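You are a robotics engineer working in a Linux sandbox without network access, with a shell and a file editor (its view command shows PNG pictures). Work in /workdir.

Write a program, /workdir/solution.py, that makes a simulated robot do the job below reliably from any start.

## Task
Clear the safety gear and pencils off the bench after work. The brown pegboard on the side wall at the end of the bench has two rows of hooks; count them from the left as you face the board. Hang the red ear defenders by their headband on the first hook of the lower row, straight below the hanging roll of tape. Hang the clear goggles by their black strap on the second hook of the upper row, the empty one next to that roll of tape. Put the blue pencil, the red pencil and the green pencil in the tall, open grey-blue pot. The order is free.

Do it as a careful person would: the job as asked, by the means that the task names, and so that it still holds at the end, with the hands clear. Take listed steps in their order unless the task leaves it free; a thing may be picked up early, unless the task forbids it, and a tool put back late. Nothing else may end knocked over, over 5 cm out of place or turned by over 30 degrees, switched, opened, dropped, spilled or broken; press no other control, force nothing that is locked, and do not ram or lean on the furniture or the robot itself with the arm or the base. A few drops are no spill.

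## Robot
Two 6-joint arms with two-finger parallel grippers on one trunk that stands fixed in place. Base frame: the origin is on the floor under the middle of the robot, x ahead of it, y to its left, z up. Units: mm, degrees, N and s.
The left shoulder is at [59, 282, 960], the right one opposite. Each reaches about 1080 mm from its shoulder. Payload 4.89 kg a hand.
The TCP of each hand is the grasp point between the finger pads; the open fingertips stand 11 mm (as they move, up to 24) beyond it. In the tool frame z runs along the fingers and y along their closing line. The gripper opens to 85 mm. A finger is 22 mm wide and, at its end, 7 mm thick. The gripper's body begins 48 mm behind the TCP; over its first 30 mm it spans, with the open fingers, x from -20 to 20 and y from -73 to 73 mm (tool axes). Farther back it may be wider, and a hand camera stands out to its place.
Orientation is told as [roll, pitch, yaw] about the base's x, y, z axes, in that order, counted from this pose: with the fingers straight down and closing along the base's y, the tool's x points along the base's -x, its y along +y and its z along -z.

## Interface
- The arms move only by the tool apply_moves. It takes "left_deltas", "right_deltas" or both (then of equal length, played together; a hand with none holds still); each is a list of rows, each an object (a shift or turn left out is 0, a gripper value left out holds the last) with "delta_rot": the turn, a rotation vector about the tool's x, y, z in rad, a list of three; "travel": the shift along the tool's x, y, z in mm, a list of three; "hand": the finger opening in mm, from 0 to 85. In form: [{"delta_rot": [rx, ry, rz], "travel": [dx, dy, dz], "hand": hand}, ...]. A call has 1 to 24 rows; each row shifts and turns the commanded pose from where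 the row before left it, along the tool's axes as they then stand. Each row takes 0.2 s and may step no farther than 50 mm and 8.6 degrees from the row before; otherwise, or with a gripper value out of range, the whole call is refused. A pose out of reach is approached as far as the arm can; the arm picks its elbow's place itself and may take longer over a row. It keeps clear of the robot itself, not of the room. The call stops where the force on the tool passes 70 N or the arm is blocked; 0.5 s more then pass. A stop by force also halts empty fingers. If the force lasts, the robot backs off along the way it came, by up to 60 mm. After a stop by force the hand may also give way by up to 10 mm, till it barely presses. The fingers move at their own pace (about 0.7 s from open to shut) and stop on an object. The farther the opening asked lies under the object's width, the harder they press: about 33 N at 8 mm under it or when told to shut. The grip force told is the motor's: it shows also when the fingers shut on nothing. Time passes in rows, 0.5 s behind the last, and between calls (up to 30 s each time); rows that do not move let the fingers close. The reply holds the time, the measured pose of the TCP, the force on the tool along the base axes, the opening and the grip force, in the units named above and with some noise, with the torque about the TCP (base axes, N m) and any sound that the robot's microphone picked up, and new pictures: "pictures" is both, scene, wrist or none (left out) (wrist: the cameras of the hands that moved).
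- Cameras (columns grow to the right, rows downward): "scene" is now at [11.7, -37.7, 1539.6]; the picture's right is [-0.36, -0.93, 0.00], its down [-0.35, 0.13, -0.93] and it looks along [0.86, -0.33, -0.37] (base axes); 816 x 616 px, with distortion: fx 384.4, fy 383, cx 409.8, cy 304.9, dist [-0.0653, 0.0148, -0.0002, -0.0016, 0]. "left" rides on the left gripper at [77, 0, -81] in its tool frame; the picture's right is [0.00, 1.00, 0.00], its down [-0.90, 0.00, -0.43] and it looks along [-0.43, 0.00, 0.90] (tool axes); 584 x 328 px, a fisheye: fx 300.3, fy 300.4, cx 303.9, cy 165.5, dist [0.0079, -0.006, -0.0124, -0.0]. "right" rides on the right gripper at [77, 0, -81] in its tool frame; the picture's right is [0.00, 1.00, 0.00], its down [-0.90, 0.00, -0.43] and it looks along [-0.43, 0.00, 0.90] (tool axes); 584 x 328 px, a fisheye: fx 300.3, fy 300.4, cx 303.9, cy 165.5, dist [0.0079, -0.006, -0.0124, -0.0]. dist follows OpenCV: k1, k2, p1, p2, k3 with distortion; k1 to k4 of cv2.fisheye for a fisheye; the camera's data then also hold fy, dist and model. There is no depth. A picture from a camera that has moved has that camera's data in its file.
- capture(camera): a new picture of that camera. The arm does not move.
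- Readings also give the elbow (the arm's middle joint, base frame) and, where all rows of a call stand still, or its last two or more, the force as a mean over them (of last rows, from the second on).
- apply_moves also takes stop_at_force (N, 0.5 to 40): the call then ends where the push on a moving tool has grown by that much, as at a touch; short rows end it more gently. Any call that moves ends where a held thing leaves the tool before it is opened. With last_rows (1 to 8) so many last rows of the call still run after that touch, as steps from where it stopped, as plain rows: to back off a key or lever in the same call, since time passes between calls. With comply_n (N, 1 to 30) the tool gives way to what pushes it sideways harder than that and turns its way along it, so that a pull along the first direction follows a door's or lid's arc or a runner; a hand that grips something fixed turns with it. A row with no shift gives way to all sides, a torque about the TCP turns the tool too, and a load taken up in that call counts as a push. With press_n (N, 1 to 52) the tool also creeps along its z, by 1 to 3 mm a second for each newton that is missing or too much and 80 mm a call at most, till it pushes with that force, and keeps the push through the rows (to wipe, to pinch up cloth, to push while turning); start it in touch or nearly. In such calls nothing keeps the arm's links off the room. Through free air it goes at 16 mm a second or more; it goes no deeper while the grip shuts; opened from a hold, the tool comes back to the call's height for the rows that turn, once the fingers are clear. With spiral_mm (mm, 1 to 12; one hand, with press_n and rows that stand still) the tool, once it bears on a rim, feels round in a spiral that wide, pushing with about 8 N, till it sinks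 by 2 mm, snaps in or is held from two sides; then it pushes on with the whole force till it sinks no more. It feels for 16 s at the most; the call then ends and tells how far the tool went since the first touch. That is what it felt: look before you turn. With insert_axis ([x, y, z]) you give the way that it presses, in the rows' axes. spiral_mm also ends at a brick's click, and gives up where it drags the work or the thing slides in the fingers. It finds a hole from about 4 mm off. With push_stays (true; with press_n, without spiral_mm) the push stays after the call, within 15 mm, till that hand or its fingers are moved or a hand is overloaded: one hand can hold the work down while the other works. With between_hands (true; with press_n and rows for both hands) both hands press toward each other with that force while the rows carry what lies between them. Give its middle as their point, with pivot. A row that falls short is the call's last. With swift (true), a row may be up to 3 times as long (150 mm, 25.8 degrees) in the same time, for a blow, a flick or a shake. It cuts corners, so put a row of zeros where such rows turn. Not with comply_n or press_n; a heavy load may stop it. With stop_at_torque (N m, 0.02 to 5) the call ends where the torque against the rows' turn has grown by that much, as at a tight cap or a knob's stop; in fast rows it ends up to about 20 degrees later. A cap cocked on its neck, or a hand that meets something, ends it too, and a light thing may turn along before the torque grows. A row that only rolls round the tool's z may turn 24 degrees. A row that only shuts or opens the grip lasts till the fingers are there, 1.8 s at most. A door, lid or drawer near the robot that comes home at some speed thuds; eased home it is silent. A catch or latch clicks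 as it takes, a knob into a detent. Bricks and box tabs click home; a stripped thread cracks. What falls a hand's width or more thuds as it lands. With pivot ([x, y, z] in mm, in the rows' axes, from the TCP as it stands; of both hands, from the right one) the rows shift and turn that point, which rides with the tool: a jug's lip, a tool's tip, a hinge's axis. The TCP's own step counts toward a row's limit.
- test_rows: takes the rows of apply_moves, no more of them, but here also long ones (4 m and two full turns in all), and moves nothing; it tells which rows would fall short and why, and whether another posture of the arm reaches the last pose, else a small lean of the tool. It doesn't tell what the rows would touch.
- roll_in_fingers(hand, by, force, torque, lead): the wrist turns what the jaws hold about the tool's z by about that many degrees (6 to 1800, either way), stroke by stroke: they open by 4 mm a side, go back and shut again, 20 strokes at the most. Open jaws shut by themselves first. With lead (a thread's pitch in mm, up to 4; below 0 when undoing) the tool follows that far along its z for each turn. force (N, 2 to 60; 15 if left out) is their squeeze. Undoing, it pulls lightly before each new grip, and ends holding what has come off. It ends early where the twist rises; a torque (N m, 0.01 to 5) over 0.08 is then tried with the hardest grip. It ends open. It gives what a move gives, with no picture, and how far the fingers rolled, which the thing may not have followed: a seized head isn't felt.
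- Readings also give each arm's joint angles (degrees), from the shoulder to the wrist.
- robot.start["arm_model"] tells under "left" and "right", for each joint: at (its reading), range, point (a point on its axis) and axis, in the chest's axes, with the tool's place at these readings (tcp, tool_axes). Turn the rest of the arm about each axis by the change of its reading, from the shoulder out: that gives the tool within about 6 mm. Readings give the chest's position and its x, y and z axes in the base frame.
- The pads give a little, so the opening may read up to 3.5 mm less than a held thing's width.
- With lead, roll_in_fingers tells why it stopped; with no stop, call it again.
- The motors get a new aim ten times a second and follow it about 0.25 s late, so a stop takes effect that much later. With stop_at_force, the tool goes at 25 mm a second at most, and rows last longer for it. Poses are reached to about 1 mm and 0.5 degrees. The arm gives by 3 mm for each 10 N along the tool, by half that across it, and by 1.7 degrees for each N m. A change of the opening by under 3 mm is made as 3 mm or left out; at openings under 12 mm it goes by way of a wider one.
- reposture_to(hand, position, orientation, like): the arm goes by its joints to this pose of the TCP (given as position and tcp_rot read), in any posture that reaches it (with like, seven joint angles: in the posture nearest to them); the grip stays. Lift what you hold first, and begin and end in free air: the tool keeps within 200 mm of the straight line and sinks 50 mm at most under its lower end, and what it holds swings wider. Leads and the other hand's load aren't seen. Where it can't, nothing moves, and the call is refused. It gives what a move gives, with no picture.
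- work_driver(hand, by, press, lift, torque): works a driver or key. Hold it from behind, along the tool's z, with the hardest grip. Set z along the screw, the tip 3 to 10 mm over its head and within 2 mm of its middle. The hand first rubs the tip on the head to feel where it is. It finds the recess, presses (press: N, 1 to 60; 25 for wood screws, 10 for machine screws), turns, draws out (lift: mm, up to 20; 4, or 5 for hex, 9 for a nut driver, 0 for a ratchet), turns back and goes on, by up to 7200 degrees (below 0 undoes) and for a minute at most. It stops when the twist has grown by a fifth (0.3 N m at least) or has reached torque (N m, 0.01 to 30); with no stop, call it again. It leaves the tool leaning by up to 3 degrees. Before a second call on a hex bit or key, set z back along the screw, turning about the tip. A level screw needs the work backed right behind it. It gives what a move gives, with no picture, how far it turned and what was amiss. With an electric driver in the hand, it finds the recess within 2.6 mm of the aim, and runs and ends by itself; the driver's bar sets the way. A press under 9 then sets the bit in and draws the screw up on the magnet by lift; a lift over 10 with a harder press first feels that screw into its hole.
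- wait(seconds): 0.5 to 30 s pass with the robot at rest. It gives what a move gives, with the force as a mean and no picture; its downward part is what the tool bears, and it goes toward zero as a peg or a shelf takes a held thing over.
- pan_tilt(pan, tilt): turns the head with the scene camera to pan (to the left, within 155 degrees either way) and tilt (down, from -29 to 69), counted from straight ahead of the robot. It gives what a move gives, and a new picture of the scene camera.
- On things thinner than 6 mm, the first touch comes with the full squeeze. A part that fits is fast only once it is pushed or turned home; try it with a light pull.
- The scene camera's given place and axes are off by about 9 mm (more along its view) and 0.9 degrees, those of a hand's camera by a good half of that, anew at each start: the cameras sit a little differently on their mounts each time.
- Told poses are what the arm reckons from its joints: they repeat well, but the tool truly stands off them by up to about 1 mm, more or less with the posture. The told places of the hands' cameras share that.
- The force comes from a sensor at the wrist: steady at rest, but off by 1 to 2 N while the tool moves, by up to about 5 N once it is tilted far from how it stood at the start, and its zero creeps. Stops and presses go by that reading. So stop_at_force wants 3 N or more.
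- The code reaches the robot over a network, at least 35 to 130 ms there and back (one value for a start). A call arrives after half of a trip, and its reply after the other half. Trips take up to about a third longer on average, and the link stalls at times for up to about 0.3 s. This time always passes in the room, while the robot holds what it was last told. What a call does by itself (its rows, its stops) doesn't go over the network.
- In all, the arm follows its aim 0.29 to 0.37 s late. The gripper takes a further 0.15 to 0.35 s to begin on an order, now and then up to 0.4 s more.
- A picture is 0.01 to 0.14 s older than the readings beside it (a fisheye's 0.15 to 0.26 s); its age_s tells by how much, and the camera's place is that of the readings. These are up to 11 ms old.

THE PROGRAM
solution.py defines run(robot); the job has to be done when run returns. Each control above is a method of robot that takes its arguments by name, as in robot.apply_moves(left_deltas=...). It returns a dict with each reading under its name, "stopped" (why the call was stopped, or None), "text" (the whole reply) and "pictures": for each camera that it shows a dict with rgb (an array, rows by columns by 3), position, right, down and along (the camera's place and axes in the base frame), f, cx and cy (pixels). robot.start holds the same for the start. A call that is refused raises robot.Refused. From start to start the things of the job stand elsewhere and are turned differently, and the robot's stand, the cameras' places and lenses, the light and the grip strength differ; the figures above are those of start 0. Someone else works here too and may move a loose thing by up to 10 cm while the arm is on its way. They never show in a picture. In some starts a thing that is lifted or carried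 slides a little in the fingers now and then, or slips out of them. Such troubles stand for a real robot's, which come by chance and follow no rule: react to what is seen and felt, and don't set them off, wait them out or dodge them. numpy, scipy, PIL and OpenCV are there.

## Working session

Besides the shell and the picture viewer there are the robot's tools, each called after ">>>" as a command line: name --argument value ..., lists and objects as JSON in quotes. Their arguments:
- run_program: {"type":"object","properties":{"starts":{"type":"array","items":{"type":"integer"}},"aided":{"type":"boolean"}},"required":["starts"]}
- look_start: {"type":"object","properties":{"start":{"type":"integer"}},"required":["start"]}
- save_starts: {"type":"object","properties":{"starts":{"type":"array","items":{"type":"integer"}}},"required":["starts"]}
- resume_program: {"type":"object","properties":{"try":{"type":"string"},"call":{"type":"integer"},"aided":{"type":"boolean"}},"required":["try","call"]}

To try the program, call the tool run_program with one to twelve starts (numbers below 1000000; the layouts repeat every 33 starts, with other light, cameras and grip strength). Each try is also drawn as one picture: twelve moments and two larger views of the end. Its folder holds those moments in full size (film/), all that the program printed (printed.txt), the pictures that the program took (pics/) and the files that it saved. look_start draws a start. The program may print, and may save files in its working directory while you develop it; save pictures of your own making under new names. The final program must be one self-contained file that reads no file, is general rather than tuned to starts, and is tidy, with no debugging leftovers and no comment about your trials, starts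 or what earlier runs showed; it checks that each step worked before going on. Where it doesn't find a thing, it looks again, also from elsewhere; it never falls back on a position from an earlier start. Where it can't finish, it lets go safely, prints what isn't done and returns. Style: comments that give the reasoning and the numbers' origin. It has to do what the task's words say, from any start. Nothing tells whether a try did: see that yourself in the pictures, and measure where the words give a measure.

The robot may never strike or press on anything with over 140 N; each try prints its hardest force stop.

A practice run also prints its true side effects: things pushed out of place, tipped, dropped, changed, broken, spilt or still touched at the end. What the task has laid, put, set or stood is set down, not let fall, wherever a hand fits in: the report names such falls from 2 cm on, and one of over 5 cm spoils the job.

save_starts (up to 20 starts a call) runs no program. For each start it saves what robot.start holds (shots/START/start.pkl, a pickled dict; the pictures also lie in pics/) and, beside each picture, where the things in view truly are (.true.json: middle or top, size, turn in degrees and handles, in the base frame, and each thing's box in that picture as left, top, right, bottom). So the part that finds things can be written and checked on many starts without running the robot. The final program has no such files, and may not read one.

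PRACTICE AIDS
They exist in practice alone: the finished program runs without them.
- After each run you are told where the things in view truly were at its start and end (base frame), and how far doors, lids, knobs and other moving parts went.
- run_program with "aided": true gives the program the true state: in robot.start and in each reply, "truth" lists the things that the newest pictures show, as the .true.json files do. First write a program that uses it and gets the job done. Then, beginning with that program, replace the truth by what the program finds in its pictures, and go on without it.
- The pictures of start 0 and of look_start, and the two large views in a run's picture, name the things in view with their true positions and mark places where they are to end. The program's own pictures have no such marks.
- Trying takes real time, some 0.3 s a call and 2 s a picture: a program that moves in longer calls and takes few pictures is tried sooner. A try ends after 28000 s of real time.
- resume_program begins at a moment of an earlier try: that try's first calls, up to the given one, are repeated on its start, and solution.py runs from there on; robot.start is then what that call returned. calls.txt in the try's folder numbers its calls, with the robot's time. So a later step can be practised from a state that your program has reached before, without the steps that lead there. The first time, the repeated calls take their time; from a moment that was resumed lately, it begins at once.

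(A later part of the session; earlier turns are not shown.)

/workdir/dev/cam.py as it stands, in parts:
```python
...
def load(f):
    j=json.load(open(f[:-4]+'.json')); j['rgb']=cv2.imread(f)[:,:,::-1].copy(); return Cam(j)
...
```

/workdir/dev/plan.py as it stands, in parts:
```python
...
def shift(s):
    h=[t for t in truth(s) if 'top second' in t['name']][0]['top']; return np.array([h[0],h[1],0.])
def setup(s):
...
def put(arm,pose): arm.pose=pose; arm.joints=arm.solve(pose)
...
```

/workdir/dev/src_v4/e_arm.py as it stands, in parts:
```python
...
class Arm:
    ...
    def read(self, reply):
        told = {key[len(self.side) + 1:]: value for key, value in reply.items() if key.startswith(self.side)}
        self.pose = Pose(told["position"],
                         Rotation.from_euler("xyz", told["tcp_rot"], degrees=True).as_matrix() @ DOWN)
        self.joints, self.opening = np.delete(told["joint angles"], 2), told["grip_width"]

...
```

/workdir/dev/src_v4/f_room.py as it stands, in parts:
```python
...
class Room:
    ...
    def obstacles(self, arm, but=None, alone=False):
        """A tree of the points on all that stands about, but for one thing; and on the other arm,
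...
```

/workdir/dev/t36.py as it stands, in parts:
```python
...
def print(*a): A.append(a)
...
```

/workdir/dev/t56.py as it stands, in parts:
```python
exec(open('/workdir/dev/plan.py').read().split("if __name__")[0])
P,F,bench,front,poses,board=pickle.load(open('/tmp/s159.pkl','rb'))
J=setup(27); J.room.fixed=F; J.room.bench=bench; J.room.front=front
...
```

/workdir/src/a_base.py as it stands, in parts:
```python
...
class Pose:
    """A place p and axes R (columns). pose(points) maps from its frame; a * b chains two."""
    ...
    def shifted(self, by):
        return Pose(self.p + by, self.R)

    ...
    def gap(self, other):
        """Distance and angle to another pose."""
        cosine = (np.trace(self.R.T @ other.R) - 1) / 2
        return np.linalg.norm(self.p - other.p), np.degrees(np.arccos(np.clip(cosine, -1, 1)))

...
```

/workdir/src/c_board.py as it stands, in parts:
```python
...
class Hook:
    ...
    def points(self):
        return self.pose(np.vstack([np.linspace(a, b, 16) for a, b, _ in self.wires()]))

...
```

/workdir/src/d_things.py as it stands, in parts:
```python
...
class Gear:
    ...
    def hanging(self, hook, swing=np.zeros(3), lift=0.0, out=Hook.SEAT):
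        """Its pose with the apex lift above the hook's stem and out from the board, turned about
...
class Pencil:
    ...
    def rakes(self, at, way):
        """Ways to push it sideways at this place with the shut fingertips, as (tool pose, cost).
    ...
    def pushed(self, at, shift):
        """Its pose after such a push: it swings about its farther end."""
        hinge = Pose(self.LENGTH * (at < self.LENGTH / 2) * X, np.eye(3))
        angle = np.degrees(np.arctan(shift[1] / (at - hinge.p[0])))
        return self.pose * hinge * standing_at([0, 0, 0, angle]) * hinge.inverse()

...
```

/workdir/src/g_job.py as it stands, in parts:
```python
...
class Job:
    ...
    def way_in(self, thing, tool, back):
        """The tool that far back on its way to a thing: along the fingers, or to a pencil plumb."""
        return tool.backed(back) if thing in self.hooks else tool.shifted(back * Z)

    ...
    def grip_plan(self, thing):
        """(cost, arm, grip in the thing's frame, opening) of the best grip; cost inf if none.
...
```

```bash
cd /workdir; sed -n 1,290p src/g_*.py
```

```text
# ---------------------------------------------------------------- the job

def tightness(gap):
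    """The cost of passing this close; the hand's and the map's errors add up to about 4 mm."""
    return np.inf if gap < 4 else (max(0.0, 15 - gap) / 7) ** 2


def cheapest(options, what):
    """The option, a tuple that begins with its cost, that costs least."""
    best = min(options, key=lambda option: option[0], default=[np.inf])
    if best[0] == np.inf:
        raise Failed(f"no clear way {what}")
    return best


class Job:
    TRIES = 5
    HALVES = np.arange(460, -90, -90), np.arange(-500, -40, 90)    # camera places along the bench
    BOARD_EYES = (380, -390, 1480), (450, -400, 1560), (520, -420, 1490)    # to see all the pegboard
    EMPTY = 2.5    # shut on nothing the fingers read 0; on the thinnest thing, the strap, 4.5
    # The loop's way onto its hook, as (added yaw, lift, out): before the board, before the tip,
    # over the seat, and on it. A lift of 32 clears the tip by 16, less where the loop curves down.
    HANG_WAY = (15, 32, 200), (4, 32, 125), (0, 32, Hook.SEAT), (0, 0, Hook.SEAT)

    def __init__(self, robot):
        self.arms = self.right, self.left = Arm(robot, "right"), Arm(robot, "left")
        # The lower row's first hook has two prongs, the upper row's second has one.
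        self.hooks = {ear_defenders(): Hook((-10.5, 10.5)), goggles(): Hook((0,))}
        self.pot, self.pencils = Pot(), [Pencil(colour) for colour in ("blue", "red", "green")]
        self.room = Room(self.arms, [*self.hooks, self.pot, *self.pencils])
        self.todo = [*self.hooks, *self.pencils]
        self.tried = {thing: [] for thing in self.todo}    # the grips that each was reached for with
        self.holding = None    # arm, thing and the tool's pose at the grip, while a thing is held

    # ---- looking

    def park(self, arm):
        if arm.pose.gap(arm.home)[0] > 10:
            self.room.travel(arm, arm.home)

    def looks(self, arm, opening, cameras):
        """Yields views from those of the cameras (eye, along, top) that the arm can get to."""
        if abs(arm.opening - opening) > 3:
            arm.grip(opening)
        for camera in cameras:
            try:
                way = self.room.way(arm, aim_camera(*camera))
            except Failed:
                continue
            arm.follow(way, 45)
            yield arm.look()

    def views(self, arm, opening, cameras):
        views = tuple(self.looks(arm, opening, cameras))
        if len(views) < 2:
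            raise Failed(f"the {arm.side} arm finds too few places to look from")
        return views

    def nearer_arm(self, place):
        """The arm on that side of the bench, with the other one parked."""
        arm = self.right if place[1] < -60 else self.left
        self.park(self.room.other(arm))
        return arm

    def sweep(self, ys, x=490, pitch=-52):
        """Views of the bench from 450 mm over it, and the corners of the part that they show.
        Their zigzag gives level edges parallax too."""
        views = self.views(self.nearer_arm([x, np.mean(ys)]), 0, [
            ([x, y, 1300] + 35 * (-1) ** i * heading(0, pitch + 90), heading(0, pitch), -X) for i, y in enumerate(ys)])
        return views, (520, min(ys) - 175), (980, max(ys) + 130)

    def find(self, thing, views, low, high):
        """Searches the views for a thing. Pencils seen in or over the pot do not lie on the bench."""
        if thing in self.pencils and self.pot.pose is not None:
            for view in views:
                view.hide(self.pot.pose(self.pot.points * [1.2, 1.2, 1.25]))
        # No thing's middle lies beyond the bench's front edge, which the map gives to 30 mm.
        return thing.find(views, self.room.bench, np.maximum(low, [self.room.front - 30, -np.inf]), high)

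    def find_nearby(self, thing):
        """Searches round the thing's last place; it may have been moved by 100 mm."""
        if thing.pose is None:
            return False
        middle = thing.pose(thing.points.mean(0))
        views, _, _ = self.sweep(middle[1] + np.array([-120, -40, 40, 120]))
        return self.find(thing, views, middle[:2] - 230, middle[:2] + 230)

    def find_anywhere(self, thing):
        """Searches the whole bench, then once more from steeper views that see behind things."""
        thing.pose = None
        return any(self.find(thing, *self.sweep(ys, *where)) for where in ((), (590, -70)) for ys in self.HALVES)

    def survey(self):
        room = self.room
        for arm in self.arms:
            arm.mount = calibrate(self.views(arm, 85, [(arm.mirror @ eye, heading(0, -85), -X)
                                                       for eye in ([600, -240, 1250], [560, -420, 1250])]))
        halves = [self.sweep(ys) for ys in self.HALVES]
        points = np.vstack([stereo_points(views) for views, _, _ in halves])
        room.bench = bench_height(points)
        room.front = np.percentile(points[np.abs(points[:, 2] - room.bench) < 4, 0], 5)
        print("   bench", round(room.bench, 1), round(room.front))
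        for thing in room.things:
            # The gear is likelier at the pegboard's end of the bench, the rest in its middle.
            if not any(self.find(thing, *half) for half in halves[::-1 if thing in self.hooks else 1]):
                self.find_anywhere(thing)
        room.fixed = standing_obstacles(points, room.bench,
                                        [t.pose(t.points) for t in room.things if t.pose is not None])
        # The map includes the pot if that was not found; a search for it must then go everywhere.
        for thing in self.pencils + [self.pot] * (self.pot.pose is not None):
            thing.others = cKDTree(room.fixed)

    def board_cameras(self, middle):
        """Places 250 mm round a point before the board, far enough apart to give its depth. For
        the squarer ones the hand is rolled, or the wrist would fold too far."""
        into = self.room.board.R[:, 1]
        square = np.degrees(np.arctan2(into[1], into[0]))
        return [(middle - 250 * heading(square + a, e), heading(square + a, e + 6), top)
                for a, e, top in ((21, 10, -Z), (36, 24, -Z), (10, 40, X - Z), (1, 24, X - Z), (11, -4, X - Z))]

    def find_hooks(self):
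        """Finds the hooks still wanted from the roll of tape, then measures them from close by.
        If that fails it looks again from higher up, then from farther along the wall."""
        self.park(self.left)
        for aside in np.array([(0, 0, 0), (-20, -20, 60), (60, 20, -20)]):
            try:
                far = self.views(self.right, 85, [(eye + aside, heading(-55, 10), -Z) for eye in self.BOARD_EYES])
                board = find_board(far)
                tape, self.room.board = find_tape(far, board), board
                # Straight below the tape, and the next to its right; the tape's middle is 40 mm under its row.
                windows = ((-15, 0, -280), (15, 0, -90)), ((90, 0, 15), (270, 0, 60))
                for hook, (low, high) in zip(self.hooks.values(), windows):
                    if hook.pose is None:
                        self.measure_hook(hook, far, tape + low, tape + high)
            except Failed as failure:
                print("pegboard:", failure)
            if all(hook.pose is not None for hook in self.hooks.values()):
                return

    def measure_hook(self, hook, far, low, high):
        """In the near views the hook scores 0.33 to 0.5, the bare board under 0.2. The window
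        is wide enough that a match one prong off loses to the right one."""
        rough, _ = hook.search(far, self.room.board, low, high, 3)
        near = self.views(self.right, 85, self.board_cameras(rough(-40 * Y)))
        middle = self.room.board.inverse()(rough.p)
        pose, score = hook.search(near, self.room.board, middle - [28, 12, 28], middle + [28, 12, 28], 2)
        print("   hook", round(score, 2), pose.p.round(1), len(near), rough.p.round(1))
        if score > 0.25:
            hook.pose = pose

    def watch_pot(self, watcher, azimuth):
        """A view in which the free hand's camera has found the pot. It looks square to the plane
        in which the other hand, pointing along the azimuth, brings a pencil."""
        foot, side = self.pot.pose.p, -watcher.mirror[1, 1]
        eyes = [foot + distance * heading(azimuth + side * off) + 330 * Z
                for off in (85, 100, 70, 115) for distance in (340, 400)]
        for view in itertools.islice(self.looks(watcher, 85, [(e, foot + 200 * Z - e, -Z) for e in eyes]), 3):
            if self.pot.refit([view]):
                return view
        self.pot.pose = None
        raise Failed("the pot is not seen")

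    def in_place(self, things):
        """Those of the things that are seen on their hooks or in the pot, in up to three views."""
        seen = []
        for gear, hook in self.hooks.items():
            if gear in things and hook.pose is not None:
                self.park(self.left)
                views = self.looks(self.right, 85, self.board_cameras(hook.pose([0, -100, -40])))
                if any(gear.hangs_on(hook, view) for view in itertools.islice(views, 3)):
                    gear.pose = gear.hanging(hook)
                    seen.append(gear)
        pencils = [p for p in self.pencils if p in things]
        if pencils and self.pot.pose is not None:
            rim = self.pot.pose(Pot.HEIGHT * Z)
            eyes = [rim - 260 * heading(a, -e) for e in (50, 38) for a in (0, -25, 25)]
            for view in itertools.islice(self.looks(self.nearer_arm(rim), 85, [(e, rim - e, -X) for e in eyes]), 3):
                if self.pot.refit([view]):
                    for pencil in [p for p in pencils if p not in seen and p.stands_in(self.pot, view)]:
                        pencil.pose = None
                        seen.append(pencil)
                if all(p in seen for p in pencils):
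                    break
        return seen

    # ---- planning

    def way_in(self, thing, tool, back):
        """The tool that far back on its way to a thing: along the fingers, or to a pencil plumb."""
        return tool.backed(back) if thing in self.hooks else tool.shifted(back * Z)

    def reach_cost(self, tree, arm, thing, grip, opening, allowance=0.0):
        """How near to the joints' limits and to the neighbours the way to this grip is."""
        poses = [self.way_in(thing, thing.pose * grip, back) for back in (0, 25, 70, 140)]
        cost = arm.strain(poses) + abs(poses[0].p - arm.base)[1] / 400
        if cost == np.inf:
            return cost
        return cost + tightness(allowance + min(hand_gap(thing.body, grip, opening),
                                                *(self.room.gap(tree, arm, pose, opening) for pose in poses)))

    def at_hook(self, gear, held, swing, stage):
        """The tool pose for a stage of HANG_WAY. Lifting brings the inner finger up to the hook,
        so the loop is also shifted toward the fingers' side, by a third as much."""
        hook, (yaw, lift, out) = self.hooks[gear], self.HANG_WAY[stage]
        tool = gear.hanging(hook, swing + yaw * Z, lift, out) * held.inverse()
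        return tool.shifted(-np.sign(held.inverse().p[1]) * lift / 3 * hook.pose.R[:, 0])

    def hang_plan(self, gear, held, *start):
        """(cost, swing), from the tool pose start if given. Held a little askew on the hook, mostly
        in yaw, the loop spares the wrist its fold and keeps the forearm off the board; let go, it
        swings straight by itself."""
        hook, arm, best = self.hooks[gear], self.right, (np.inf, None)
        others = np.vstack([hook.points()] + [g.pose(g.points) for g in self.hooks if g not in self.todo])
        swings = grid([-12, -6, 0, 6, 12], [-10, 0, 10], np.arange(-8, 26, 4))
        costs = ((swings / [6, 8, 15]) ** 2).sum(1)
        for cost, swing in zip(np.sort(costs), swings[costs.argsort()]):
            if cost >= best[0]:
                break
            poses = [self.at_hook(gear, held, swing, stage) for stage in range(4)]
            cost += arm.strain([*start, *poses, poses[3].backed(55)])
            if cost < best[0]:
                to_board = -(hook.pose.inverse() * gear.hanging(hook, swing))(gear.points)[:, 1].max()
                cost += tightness(min(hand_gap(others, poses[2], gear.thickness), hand_gap(others, poses[3], 28),
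                                      to_board + 6)) + tightness(self.room.board_gap(arm, poses[3]))
            if cost < best[0]:
                best = cost, swing
        return best

    def grip_plan(self, thing):
        """(cost, arm, grip in the thing's frame, opening) of the best grip; cost inf if none.
        Each earlier try makes its place dearer, and its lean more so, lest a failure repeat."""
        best = np.inf, None, None, None
        if thing.pose is None or thing in self.hooks and self.hooks[thing].pose is None:
            return best
        for arm in [self.right] if thing in self.hooks else self.arms:
            tree = self.room.obstacles(arm, thing, alone=True)
            for grip, opening, cost in sorted(thing.grips(), key=lambda option: option[2]):
                cost += sum(0.5 + 0.5 * (angle < 4) for apart, angle in map(grip.gap, self.tried[thing]) if apart < 12)
                if cost < best[0]:
                    cost += self.reach_cost(tree, arm, thing, grip, opening)
                if cost < best[0] and thing in self.hooks:
                    cost += self.hang_plan(thing, grip.inverse())[0]
                if cost < best[0]:
                    best = cost, arm, grip, opening
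        return best

    def rake_plan(self, pencil):
        """(cost, arm, tool pose in the pencil's frame, shift) of a push after which it can be gripped.

        It mostly swings about its farther end, but may roll along as a whole: then, too, it should
        meet nothing. The map's noise swells the machines by 10 to 20 mm, so the fingers, which feel
        their way, may go 7 mm nearer, and 13 if nothing else will do.
        """
        trees = {arm: self.room.obstacles(arm, pencil, alone=True) for arm in self.arms}
        lying, best = pencil.pose, (np.inf,)
        for at, way, length in itertools.product((15, 55, 120, 150), (Y, -Y), (25, 35, 45, 55, 70)):
            pencil.pose = pencil.pushed(at, length * way)
            swung, after = pencil.pose(pencil.points), self.grip_plan(pencil)[0]
            pencil.pose, shift = lying, length * lying.R @ way
            swung, rolled = swung[np.abs(pencil.points[:, 0] - at) < 60], lying(pencil.points) + shift
            if rolled[:, 0].min() < self.room.front or trees[self.left].query(swung)[0].min() < 6:
                continue
            after += 6 * (trees[self.left].query(rolled)[0].min() < 6) + length / 50
            for nearer, (rake, cost), (arm, tree) in itertools.product((7, 13), pencil.rakes(at, way), trees.items()):
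                cost += after + nearer - 7
                if cost < best[0]:
                    cost += tightness(nearer + self.room.gap(tree, arm, (lying * rake).shifted(shift), 0))
                if cost < best[0]:
                    cost += self.reach_cost(tree, arm, pencil, rake, 0, nearer)
                if cost < best[0]:
                    best = cost, arm, rake, shift
        return cheapest([best], f"to the {pencil.name}")

    def lift_plan(self, arm, thing, held):
        """The level shift, mostly none, that takes a gripped thing from under any overhang."""
        tree, load = self.room.obstacles(arm, thing), held(thing.points)

        def merit(shift):
            gap = self.room.gap(tree, arm, arm.pose.shifted(shift), arm.opening, load)
            return min(gap, 8) - np.linalg.norm(shift) / 15

        return max((r * heading(a) for r in (0, 15, 30, 45) for a in range(0, 360, 30)), key=merit)

    def pot_plan(self, arm, pencil, held, avoid=()):
        """(cost, azimuth of the hand at the pot). Those in avoid have been blocked before."""
        tree, options = self.room.obstacles(arm, pencil), []
        for off in range(-75, 76, 15):
            azimuth = (50 + off) * arm.mirror[1, 1]
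```

```bash
cd /workdir; sed -n 290,560p src/g_*.py; cat dev/plan.py; cat dev/ed.py; cat dev/final.py
```

```text
            azimuth = (50 + off) * arm.mirror[1, 1]
            poses = [self.at_pot(pencil, held, azimuth, height) for height in (180, 90, Pot.FLOOR)]
            # The fingers are meant to pass the rim closely; only the rest of the room counts here.
            gap = min(self.room.gap(tree, arm, pose.shifted(25 * Z), 20) for pose in poses)
            options.append((arm.strain(poses) + tightness(gap) + (off / 60) ** 2
                            + sum(5 * (abs(azimuth - a) < 20) for a in avoid), azimuth))
        return cheapest(options, "into the pot")

    def at_pot(self, pencil, held, azimuth, height):
        """The tool pose with the pencil's foot at this height over the pot's foot.

        The pencil goes in tilted by 18 degrees, nearly as it will lean, so that it hardly falls
        when let go. Its foot passes the rim in the middle. Each has its own lane, 12 mm apart.
        """
        lane = (12, -12, 0)[sum(p not in self.todo for p in self.pencils) % 3]
        foot = (self.pot.pose.p + height * Z + lane * heading(azimuth + 90)
                - np.interp(height, [Pot.FLOOR, 180], [22, 0]) * heading(azimuth))
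        return pencil.upright(held, foot, azimuth, 18)

    # ---- handling

    def reach(self, arm, thing, grip, opening):
        """Brings the fingers to the grip, looking at the thing twice on the way. At a pencil they
        go on till they feel the bench. Returns how much higher than meant they ended."""
        self.park(self.room.other(arm))
        arm.grip(opening)
        self.room.travel(arm, self.way_in(thing, thing.pose * grip, 140))
        # From afar its place is known to 12 mm, from the first look on to 5; more is a move.
        for back, leeway in ((55, (18, 10)), (8, (10, 7))):
            known = thing.pose * grip
            if not thing.refit([arm.look()]) or np.any(np.greater((thing.pose * grip).gap(known), leeway)):
                raise Failed("not where it was last seen")
            if arm.follow([self.way_in(thing, thing.pose * grip, back)], 8, touch=4):
                raise Failed(f"something is in the way to the {thing.name}")
        tool = thing.pose * grip
        if arm.follow([self.way_in(thing, tool, 0 if thing in self.hooks else -7)], 1.5, touch=3):
            arm.follow([arm.pose.shifted(0.6 * Z)])
        print("   reach", thing.name, arm.side, (arm.pose.p - tool.p).round(1), grip.p.round(), opening)
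        return arm.pose.p[2] - tool.p[2]

    def pick(self, thing):
        """Grips the thing and lifts it; returns the arm and the thing's pose in the tool frame."""
        _, arm, grip, opening = cheapest([self.grip_plan(thing)], f"to the {thing.name}")
        self.tried[thing].append(grip)
        if self.reach(arm, thing, grip, opening) > 4.5:
            raise Failed(f"a finger has come down on something at the {thing.name}")
        arm.grip(0)
        print("   width", arm.opening)
        if not self.EMPTY < arm.opening < 14:
            raise Failed(f"the grip has missed the {thing.name}")
        held = arm.pose.inverse() * thing.pose
        shift = self.lift_plan(arm, thing, held)
        if shift.any():
            print("   shift", shift.round())
            arm.follow([arm.pose.shifted(shift + 2 * Z)], 4, touch=8)
            thing.pose = arm.pose * held
        self.holding = arm, thing, arm.pose
        arm.follow([arm.pose.shifted(20 * Z), arm.pose.shifted(90 * Z)], 10)
        return arm, held

    def draw_out(self, pencil):
        """Draws a pencil away from a neighbour that leaves the hand no room; the gripper's body
        needs 66 mm to each side."""
        _, arm, rake, shift = self.rake_plan(pencil)
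        self.reach(arm, pencil, rake, 0)
        arm.follow([arm.pose.shifted(shift - 1.5 * Z)], 4, touch=12)    # sinking keeps it in touch
        arm.follow([arm.pose.shifted(120 * Z)], 20)
        if not self.find_nearby(pencil):
            raise Failed(f"the {pencil.name} is lost from view")

    def let_go(self, arm, opening):
        if arm.opening < self.EMPTY:
            raise Failed("the hand is empty")
        arm.grip(opening)
        self.holding = None

    def hang(self, gear):
        hook = self.hooks[gear]
        if hook.pose is None:
            self.find_hooks()
        if hook.pose is None:
            raise Failed("its hook is not seen")
        arm, held = self.pick(gear)
        width = arm.opening

        def hold():
            """The loop may slide between the pads at any time; if it swings far, it prises them
            apart. Against the pegboard, even in shadow, the right fit has a contrast of 0.35."""
            fitted, contrast = gear.held_fit(arm.look(), held)
            if abs(arm.opening - width) > 3 or contrast < 0.22:
                raise Failed("the loop is not seen in the hand as it was gripped")
            return fitted

        # Dark machines behind the loop can mislead the fit, so over the bench only a sharp one is
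        # believed, and the way is kept clear for both poses.
        fitted, contrast = gear.held_fit(arm.look(), held)
        if abs(arm.opening - width) > 3:
            raise Failed("the loop has slipped in the fingers")
        load = np.vstack([held(gear.points), fitted(gear.points)])
        held = fitted if contrast > 0.5 else held
        _, swing = cheapest([self.hang_plan(gear, held)], "to the hook")
        self.room.travel(arm, self.at_hook(gear, held, swing, 0), gear, load)
        for stage in (1, 2):
            held = hold()
            _, swing = cheapest([self.hang_plan(gear, held, arm.pose)], "to the hook")
            goal = self.at_hook(gear, held, swing, stage)
            if arm.follow([goal], 8, touch=6):
                # Within 15 mm of its place the loop is over the stem, and has only met the board.
                if stage == 1 or arm.pose.gap(goal)[0] > 15:
                    hook.pose = None
                    raise Failed("the loop has met something on its way over the hook")
                arm.follow([arm.pose.backed(3)])
        into = hook.pose.R[:, 1]
        for _ in range(2):
            held, over = hold(), arm.pose
            drop = gear.hanging(hook)(gear.apex) - (over * held)(gear.apex)
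            seat = over.shifted(drop - (drop @ into) * into)
            borne = (arm.follow([seat.shifted(10 * Z)], 5, touch=4)
                     or arm.follow([seat.shifted(-14 * Z)], 1.5, touch=4))
            print("   borne", borne, round(arm.pose.p[2] - seat.p[2], 1), swing, drop.round(1))
            if borne and arm.pose.p[2] < seat.p[2] + 10:
                break
            # Borne too high it sits on the hook's tip, not borne it is before the hook: go farther in.
            arm.follow([over], 8, touch=6)
            arm.follow([over.shifted(10 * into)], 3, touch=6)
        else:
            hook.pose = None
            raise Failed("the hook is not felt under the loop")
        self.let_go(arm, 28)
        arm.follow([arm.pose.backed(55)], 6, touch=8)
        arm.follow([self.at_hook(gear, held, swing, 0)], 20, touch=8)

    def stand(self, pencil):
        if self.pot.pose is None and not self.find_anywhere(self.pot):
            raise Failed("the pot cannot be found")
        for _ in range(3):
            if self.grip_plan(pencil)[0] == np.inf:
                self.draw_out(pencil)
        arm, held = self.pick(pencil)
        watcher, blocked = self.room.other(arm), []
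        for _ in range(4):
            _, azimuth = self.pot_plan(arm, pencil, held, blocked)
            self.room.travel(arm, self.at_pot(pencil, held, azimuth, 200), pencil, held(pencil.points))
            place = self.pot.pose
            view = self.watch_pot(watcher, azimuth)
            if self.pot.pose.gap(place)[0] > Pot.SLACK:
                continue
            held, place = pencil.held_fit(view, arm.pose, held), self.pot.pose
            arm.follow([self.at_pot(pencil, held, azimuth, 180)], 15)
            over = arm.pose
            felt = (arm.follow([self.at_pot(pencil, held, azimuth, 30)], 8, touch=4)
                    or arm.follow([self.at_pot(pencil, held, azimuth, -10)], 2, touch=3))
            foot = arm.pose(pencil.ends(held)[1]) - place.p
            print("   felt", felt, foot.round(1), azimuth)
            if not felt or foot[2] > Pot.FLOOR + 15:
                blocked.append(azimuth)
            # The bench feels like the pot's floor, so the pot must still be seen in its place.
            elif self.pot.refit([watcher.look()]) and self.pot.pose.gap(place)[0] < Pot.SLACK:
                break
            arm.follow([over], 15)
        else:
            raise Failed("the pencil does not reach the pot's floor")
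        self.let_go(arm, 20)
        arm.follow([arm.pose.shifted(50 * Z - 40 * heading(azimuth))], 12, touch=6)

    def back_off(self, arm):
        """Leaves the bench upward, and the pegboard by drawing back, a held loop lifted off first."""
        board, loaded = self.room.board, self.holding and self.holding[0] is arm
        if board is not None and board.inverse()(arm.pose.p)[1] > -150:
            if loaded:
                arm.follow([arm.pose.shifted(25 * Z)], 8, touch=8)
            arm.follow([Pose(arm.pose.p - 130 * board.R[:, 1], turn(Z, 15) @ arm.pose.R)], 10, touch=8)
        elif arm.pose.p[2] < self.room.bench + 100 and not loaded:
            if self.EMPTY < arm.opening < 16:
                arm.grip(20)
            arm.follow([arm.pose.backed(40), arm.pose.backed(40).shifted(90 * Z)], 15)
        elif self.pot.pose is not None and np.linalg.norm(arm.pose.p - self.pot.pose(Pot.HEIGHT * Z)) < 110:
            arm.follow([arm.pose.shifted(170 * Z)], 15)

    def lay_back(self):
        """Lays a held thing back where it was taken from, and gets both hands into free air."""
        for arm in self.arms:
            arm.play([{}] * 3)    # fingers that have lost their load need a moment to shut
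            self.back_off(arm)
        if self.holding and self.holding[0].opening > self.EMPTY:
            arm, thing, tool = self.holding
            if np.linalg.norm((arm.pose.p - tool.p)[:2]) > 10:
                self.park(self.room.other(arm))
                self.room.travel(arm, tool.shifted(90 * Z), thing, (tool.inverse() * thing.pose)(thing.points))
            arm.follow([tool.shifted(-8 * Z)], 4, touch=6)
            self.let_go(arm, 26)
            self.back_off(arm)
        self.holding = None

    def recover(self):
        """Makes ready for a new try. If that fails too, the hands draw toward the robot's front,
        where there is room, feeling their way, and it is tried again."""
        for _ in range(3):
            try:
                return self.lay_back()
            except Failed as failure:
                print("recovering:", failure)
            for arm in self.arms:
                way = arm.home.p - arm.pose.p
                arm.follow([arm.pose.shifted(way * 80 / max(80, np.linalg.norm(way)))], 10, touch=8)
        raise Failed("the hands cannot be got clear")

    def set_down(self):
        """The last resort: a thing still held goes straight down onto the bench, if it is over it."""
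        if self.holding:
            arm = self.holding[0]
            below = arm.pose.shifted((self.room.bench - arm.pose.p[2]) * Z)
            if arm.pose.p[0] > self.room.front and arm.follow([below], 8, touch=4):
                self.let_go(arm, 26)
                arm.follow([arm.pose.backed(60)], 10, touch=8)

    # ---- the whole job

    def clear_away(self, thing, known):
        """Puts a thing in its place and sees it there. known: it lies where it was last found."""
        for _ in range(self.TRIES):
            try:
                if not known and not self.find_nearby(thing):
                    if self.in_place([thing]):
                        return True
                    if not self.find_anywhere(thing):
                        print(f"{thing.name}: not found")
                        return False
                (self.hang if thing in self.hooks else self.stand)(thing)
                if self.in_place([thing]):
                    return True
                print(f"{thing.name}: not seen in its place")
            except Failed as failure:
                print(f"{thing.name}: {failure}")
                self.recover()
            known = False
        return False

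    def work(self):
        self.survey()
        self.find_hooks()
        goods = list(self.todo)
        for first_round in (True, False):
            waiting = list(self.todo)
            while waiting:
                # The one with the most room first, as taking it makes room for its neighbours. The
                # bulky gear has a head start, and the lower hook one over the upper.
                waiting.sort(key=lambda t: self.grip_plan(t)[0] + (0, 1, 4, 4, 4)[goods.index(t)])
                thing = waiting.pop(0)
                if self.clear_away(thing, first_round and thing.pose is not None):
                    self.todo.remove(thing)
            # A later placing may have disturbed an earlier one.
            seen = self.in_place(goods)
            self.todo = [thing for thing in goods if thing not in seen]
            if not self.todo:
                break
        for arm in self.arms:
            self.park(arm)


def run(robot):
    job = Job(robot)
    for step in (job.work, job.set_down):
        try:
            step()
        except Failed as failure:
            print("Stopped:", failure)
    print("Not done: " + ", ".join(thing.name for thing in job.todo) if job.todo else "All done.")
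exec(open('/workdir/dev/env.py').read())
class FR:
    def __init__(s,st): s.start=st
B=np.column_stack([-X,-Y,Z])
def shift(s):
    h=[t for t in truth(s) if 'top second' in t['name']][0]['top']; return np.array([h[0],h[1],0.])
def setup(s):
    st=pickle.load(open(f'/workdir/shots/{s%33}/start.pkl','rb')); J=Job(FR(st)); T=truth(s); get=lambda n:[t for t in T if n in t['name']]
    hk=np.array(get('top second')[0]['top'])+[0,-50,-7]
    J.room.bench=850; J.room.board=Pose(hk,B)
    for g,n,ap,h in zip(J.hooks,('ear','gogg'),(88,78),(hk+[177.8,0,-203.2],hk)):
        t=get(n)[0]; g.pose=standing_at([*t['centre'][:2],850,t['yaw']+90])*Pose([ap,0,0],np.eye(3)); J.hooks[g].pose=Pose(h,B)
    J.pot.pose=standing_at([*get('pot')[0]['centre'][:2],850,0])
    for p,t in zip(J.pencils,get('pencil')): p.pose=standing_at([*t['centre'][:2],853.6,t['yaw']])*Pose([-87.5,0,0],np.eye(3))
    own=sorted(glob.glob(f'/workdir/runs/*_start{s}/fixed.npy'))
    J.room.fixed=np.load(own[-1]).astype(float) if own else pickle.load(open('/workdir/dev/obst10.pkl','rb'))-shift(10)+shift(s)
    return J
def put(arm,pose): arm.pose=pose; arm.joints=arm.solve(pose)
if __name__=='__main__':
  for s in map(int,sys.argv[1:]) if sys.argv[1:] else range(33):
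    J=setup(s); t0=time.time(); out=f'{s:2d}'; J.room.front=shift(s)[0]+80
    for a in J.arms: put(a,Pose(a.mirror@[380,-430,1250],DOWN)); a.opening=8
    goods=list(J.todo); W=list(goods)
    while W:
        W.sort(key=lambda t:J.grip_plan(t)[0]+(0,1,4,4,4)[goods.index(t)]); p=W.pop(0)
        c,a,G,o=J.grip_plan(p)
        if p in J.hooks:
            g=p
            if G is None: out+=f' | {g.name} NONE'; continue
            hc,yaw=J.hang_plan(g,G.inverse()); out+=f' | {g.name[:3]} {c:.1f} w{yaw.astype(int)} y{G.p[1]:.0f}'
            try:
                w=J.room.way(J.right,(g.pose*G).backed(140)); put(J.right,(g.pose*G).shifted(90*Z))
                w2=J.room.way(J.right,J.at_hook(g,G.inverse(),yaw,0),g,G.inverse()(g.points))
            except Failed as e: out+=' !!'+str(e)
            g.pose=g.hanging(J.hooks[g]); put(J.right,Pose([380,-430,1250],DOWN)); J.todo.remove(g); continue
        if G is None:
            try: c,a,G,sh=J.rake_plan(p); out+=f' | RAKE {a.side[0]} {c:.1f} {G.p.round()} x{G.R[:,0].round(1)} {sh[:2].round()}'; p.pose=p.pushed(G.p[0],p.pose.R.T@sh); c,a,G,o=J.grip_plan(p)
            except Failed: pass
        if G is None: out+=' | pencil NONE'; continue
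        try: pc,az=J.pot_plan(a,p,G.inverse())
        except Failed as e: pc,az=np.inf,0
        out+=f' | {a.side[0]} {c:.1f} x{G.p[0]:.0f} az{az:.0f}'; p.pose=None; J.todo.remove(p)
        put(a,J.at_pot(p,G.inverse(),az,200)); w=J.room.other(a); foot=J.pot.pose.p; k=0
        for off in (85,100,70,115):
            for d in (340,400):
                e=foot+d*heading(az-w.mirror[1,1]*off)+330*Z
                try: J.room.way(w,aim_camera(e,foot+200*Z-e,-Z)); k+=1
                except Failed: pass
                if k>=2: break
            if k>=2: break
        if k<2: out+=f' WATCH{k}'
        put(a,Pose(a.mirror@[380,-430,1250],DOWN))
    rim=J.pot.pose(140*Z); a=J.right if rim[1]<-60 else J.left
    out+=' top '+''.join('1' if a.solve(aim_camera(e,rim-e,-X)) is not None else '0' for e in [rim-260*heading(z,-e) for e in (50,38) for z in (0,-25,25)])
    print(out,f'{time.time()-t0:.0f}s',flush=True)
def sub(path,old,new,count=1):
    path='/workdir/src/'+path; s=open(path).read(); assert s.count(old)==count,(path,s.count(old),old[:60]); open(path,'w').write(s.replace(old,new))
def between(path,a,b,new):
    path='/workdir/src/'+path; s=open(path).read(); assert s.count(a)==1,(s.count(a),a); i=s.index(a); j=s.index(b,i) if b else len(s); open(path,'w').write(s[:i]+new+s[j:])
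A,B,C,D,E,F,G='a_base.py b_map.py c_board.py d_things.py e_arm.py f_room.py g_job.py'.split()
import glob,re
s=''.join(open(f).read() for f in sorted(glob.glob('/workdir/src/*.py')))
s=re.sub(r'(?m)^ *print\("   .*\n','',s)
s=re.sub(r'\n{4,}','\n\n\n',s)
open('/workdir/solution.py','w').write(s)
```

```bash
cd /workdir; cat > dev/t57.py <<'EOF'
exec(open('/workdir/dev/plan.py').read().split("if __name__")[0])
P,F,bench,front,poses,board=pickle.load(open('/tmp/s159.pkl','rb'))
J=setup(27); J.room.fixed=F; J.room.bench=bench; J.room.front=front
for g in J.hooks: g.pose=g.hanging(J.hooks[g]); J.todo.remove(g)
for a in J.arms: put(a,a.home); a.opening=8
J.pot.pose=Pose(*poses[2])
J.pencils[0].pose=J.pencils[1].pose=None; p=J.pencils[2]; p.pose=lying=Pose(*poses[5])
print(lying.p.round(),lying.R.round(2))
trees={a:J.room.obstacles(a,p,alone=True) for a in J.arms}
for at,way,L in itertools.product((15,55,120,150),(Y,-Y),(15,25,35,45,55)):
    p.pose=lying; p.pose=p.pushed(at,L*way)
    swung,after=p.pose(p.points),J.grip_plan(p)[0]
    p.pose=lying; shift=L*lying.R@way
    swung,rolled=swung[np.abs(p.points[:,0]-at)<60],lying(p.points)+shift
    r=[]
    for (rake,cost) in p.rakes(at,way):
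        a=J.left
        poses_=[J.way_in(p,lying*rake,b) for b in (0,25,70,140)]
        r.append((round(min(J.room.gap(trees[a],a,q,0) for q in poses_),1),round(J.room.gap(trees[a],a,(lying*rake).shifted(shift),0),1),round(cost,1)))
    r.sort(key=lambda v:-min(v[0],v[1]))
    print(at,shift.round(),'after',round(after,1),'swung',trees[J.left].query(swung)[0].min().round(1),'rolled',trees[J.left].query(rolled)[0].min().round(1),[tuple(map(float,v)) for v in r[:3]])
import matplotlib; matplotlib.use('Agg'); import matplotlib.pyplot as plt
m=(F[:,0]>650)&(F[:,1]>250)&(F[:,1]<620)
Fs=F[m]; Fs=Fs[np.argsort(Fs[:,2])]
plt.figure(figsize=(9,8)); plt.scatter(Fs[:,0],Fs[:,1],c=Fs[:,2]-bench,s=30,marker='s',cmap='turbo'); plt.colorbar(); q=lying(p.points); plt.plot(q[:,0],q[:,1],'k.'); plt.gca().set_aspect('equal'); plt.savefig('/workdir/pics/t57.png',dpi=90)
EOF
python dev/t57.py; ls runs/022_start159/pics | head -100 | tr '\n' ' '; cat runs/022_start159/printed.txt
```

```text
[793. 288. 855.] [[-0.01 -1.    0.  ]
 [ 1.   -0.01  0.  ]
 [ 0.    0.    1.  ]]
15 [-15.  -0.   0.] after inf swung 26.1 rolled 28.1 [(2.0, 1.5, 3.0), (1.3, 2.4, 2.0), (0.4, 0.3, 4.0)]
15 [-25.  -0.   0.] after 1.9 swung 33.2 rolled 20.0 [(0.0, 9.1, 2.2), (1.3, -1.5, 2.0), (2.0, -1.7, 3.0)]
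15 [-35.  -0.   0.] after 2.8 swung 25.8 rolled 10.2 [(0.0, -0.8, 2.2), (2.0, -2.5, 3.0), (-2.8, 3.1, 1.2)]
15 [-45.  -0.   0.] after inf swung 18.5 rolled 2.2 [(1.8, -1.7, 4.0), (1.3, -2.5, 2.0), (2.0, -3.4, 3.0)]
15 [-55.  -0.   0.] after inf swung 11.4 rolled 2.2 [(1.8, 0.3, 4.0), (2.0, -1.5, 3.0), (1.3, -3.4, 2.0)]
15 [15.  0.  0.] after inf swung 1.4 rolled 2.4 [(4.3, 1.2, 0.2), (4.2, 0.9, 1.2), (4.7, -3.0, 2.2)]
15 [25.  0.  0.] after inf swung 1.5 rolled 1.4 [(4.3, -5.0, 0.2), (4.2, -7.2, 1.2), (4.7, -7.2, 2.2)]
15 [35.  0.  0.] after inf swung 1.7 rolled 2.4 [(4.3, -9.0, 0.2), (4.2, -9.2, 1.2), (4.7, -9.5, 2.2)]
15 [45.  0.  0.] after inf swung 1.6 rolled 1.6 [(4.3, -9.2, 0.2), (4.2, -10.3, 1.2), (4.7, -12.2, 2.2)]
15 [55.  0.  0.] after inf swung 1.7 rolled 1.5 [(4.3, -12.1, 0.2), (4.2, -13.4, 1.2), (4.7, -13.4, 2.2)]
55 [-15.  -0.   0.] after 3.9 swung 30.3 rolled 28.1 [(-5.8, -5.4, 2.2), (-6.1, -6.4, 0.2), (-6.4, -5.9, 1.2)]
55 [-25.  -0.   0.] after 2.4 swung 27.1 rolled 20.0 [(-5.8, -4.0, 2.2), (-6.1, -5.1, 0.2), (-6.4, -4.6, 1.2)]
55 [-35.  -0.   0.] after inf swung 17.3 rolled 10.2 [(-5.8, -2.6, 2.2), (-6.1, -3.7, 0.2), (-6.4, -3.2, 1.2)]
55 [-45.  -0.   0.] after inf swung 8.1 rolled 2.2 [(-6.1, -2.8, 0.2), (-6.4, -6.8, 1.2), (-5.8, -10.7, 2.2)]
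55 [-55.  -0.   0.] after inf swung 2.2 rolled 2.2 [(-6.1, -11.4, 0.2), (-6.4, -11.4, 1.2), (-5.8, -12.0, 2.2)]
55 [15.  0.  0.] after inf swung 2.0 rolled 2.4 [(4.5, 1.2, 0.2), (4.1, 0.9, 1.2), (3.9, -3.0, 2.2)]
55 [25.  0.  0.] after inf swung 1.5 rolled 1.4 [(4.5, -5.0, 0.2), (4.1, -8.9, 1.2), (3.9, -9.2, 2.2)]
55 [35.  0.  0.] after inf swung 1.7 rolled 2.4 [(4.5, -8.9, 0.2), (4.1, -9.2, 1.2), (3.9, -11.8, 2.2)]
55 [45.  0.  0.] after inf swung 1.5 rolled 1.6 [(3.9, -12.2, 2.2), (4.1, -12.3, 1.2), (4.5, -13.3, 0.2)]
55 [55.  0.  0.] after inf swung 1.6 rolled 1.5 [(4.5, -12.0, 0.2), (4.1, -12.3, 1.2), (-7.7, -13.0, 0.5)]
120 [-15.  -0.   0.] after inf swung 27.5 rolled 28.1 [(-5.8, -5.3, 2.2), (-6.3, -5.9, 1.2), (-6.0, -6.4, 0.2)]
120 [-25.  -0.   0.] after inf swung 15.8 rolled 20.0 [(-5.8, -3.9, 2.2), (-6.0, -5.0, 0.2), (-6.3, -4.5, 1.2)]
120 [-35.  -0.   0.] after inf swung 4.7 rolled 10.2 [(-5.8, -2.5, 2.2), (-6.0, -3.6, 0.2), (-6.3, -3.1, 1.2)]
120 [-45.  -0.   0.] after inf swung 2.1 rolled 2.2 [(-6.0, -2.8, 0.2), (-6.3, -6.8, 1.2), (-5.8, -9.4, 2.2)]
120 [-55.  -0.   0.] after inf swung 1.8 rolled 2.2 [(-6.0, -10.8, 0.2), (-6.3, -12.3, 1.2), (-5.8, -12.4, 2.2)]
120 [15.  0.  0.] after 1.4 swung 24.9 rolled 2.4 [(16.7, 18.8, 0.2), (17.3, 16.7, 1.2), (17.8, 12.7, 2.2)]
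120 [25.  0.  0.] after 0.8 swung 22.0 rolled 1.4 [(16.7, 10.8, 0.2), (17.3, 6.8, 1.2), (17.8, 2.8, 2.2)]
120 [35.  0.  0.] after 0.8 swung 18.3 rolled 2.4 [(5.8, 5.1, 2.0), (16.7, 0.9, 0.2), (17.3, -1.5, 1.2)]
120 [45.  0.  0.] after 0.8 swung 11.2 rolled 1.6 [(5.8, 8.2, 2.0), (16.7, -2.6, 0.2), (17.3, -2.9, 1.2)]
120 [55.  0.  0.] after 0.8 swung 4.6 rolled 1.5 [(10.6, -8.5, 2.5), (16.7, -8.8, 0.2), (14.4, -9.7, 1.5)]
150 [-15.  -0.   0.] after inf swung 31.1 rolled 28.1 [(10.6, 7.9, 0.2), (9.9, 4.9, 1.2), (10.1, 4.0, 2.2)]
150 [-25.  -0.   0.] after inf swung 21.6 rolled 20.0 [(10.6, 4.3, 0.2), (9.9, 4.0, 1.2), (10.1, 4.0, 2.2)]
150 [-35.  -0.   0.] after inf swung 12.3 rolled 10.2 [(10.6, 4.0, 0.2), (9.9, 4.0, 1.2), (10.1, 0.2, 2.2)]
150 [-45.  -0.   0.] after inf swung 3.7 rolled 2.2 [(-0.9, -1.8, 0.2), (10.6, -1.8, 0.2), (-1.1, -5.6, 1.2)]
150 [-55.  -0.   0.] after inf swung 1.9 rolled 2.2 [(-0.9, -10.8, 0.2), (10.6, -10.8, 0.2), (-1.1, -11.7, 1.2)]
150 [15.  0.  0.] after 1.9 swung 35.7 rolled 2.4 [(19.2, 20.9, 0.2), (23.1, 17.0, 1.2), (17.3, 17.0, 1.2)]
150 [25.  0.  0.] after 1.1 swung 29.5 rolled 1.4 [(12.8, 11.9, 2.0), (19.2, 11.3, 0.2), (16.8, 11.3, 0.2)]
150 [35.  0.  0.] after 0.8 swung 23.5 rolled 2.4 [(12.8, 16.3, 2.0), (19.2, 3.5, 0.2), (16.8, 3.5, 0.2)]
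150 [45.  0.  0.] after 0.8 swung 17.6 rolled 1.6 [(12.8, 20.9, 2.0), (11.1, 3.5, 2.5), (19.2, 3.4, 0.2)]
150 [55.  0.  0.] after 0.8 swung 11.9 rolled 1.5 [(27.1, 3.5, 2.2), (17.9, 3.5, 2.2), (18.4, 3.5, 0.5)]
000_left.json 000_left.png 000_right.json 000_right.png 000_scene.json 000_scene.png 002_right.json 002_right.png 005_right.json 005_right.png 007_left.json 007_left.png 010_left.json 010_left.png 016_left.json 016_left.png 018_left.json 018_left.png 021_left.json 021_left.png 023_left.json 023_left.png 026_left.json 026_left.png 028_left.json 028_left.png 031_left.json 031_left.png 037_right.json 037_right.png 039_right.json 039_right.png 042_right.json 042_right.png 044_right.json 044_right.png 047_right.json 047_right.png 049_right.json 049_right.png 053_right.json 053_right.png 056_right.json 056_right.png 059_right.json 059_right.png 061_right.json 061_right.png 064_right.json 064_right.png 067_right.json 067_right.png 069_right.json 069_right.png 072_right.json 072_right.png 074_right.json 074_right.png 078_right.json 078_right.png 080_right.json 080_right.png 084_right.json 084_right.png 089_right.json 089_right.png 092_right.json 092_right.png 098_right.json 098_right.png 103_right.json 103_right.png 105_right.json 105_right.png 108_right.json 108_right.png 120_right.json 120_right.png 125_right.json 125_right.png 127_right.json 127_right.png 133_right.json 133_right.png 138_right.json 138_right.png 140_right.json 140_right.png 142_right.json 142_right.png 153_right.json 153_right.png 160_left.json 160_left.png 162_left.json 162_left.png 175_right.json 175_right.png 179_right.json 179_right.png green pencil: no clear way to the green pencil
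green pencil: no clear way to the green pencil
green pencil: no clear way to the green pencil
green pencil: no clear way to the green pencil
green pencil: no clear way to the green pencil
green pencil: no clear way to the green pencil
green pencil: no clear way to the green pencil
All done.Traceback (most recent call last):
  File "/workdir/dev/t57.py", line 22, in <module>
    import matplotlib; matplotlib.use('Agg'); import matplotlib.pyplot as plt
    ^^^^^^^^^^^^^^^^^
ModuleNotFoundError: No module named 'matplotlib'
```

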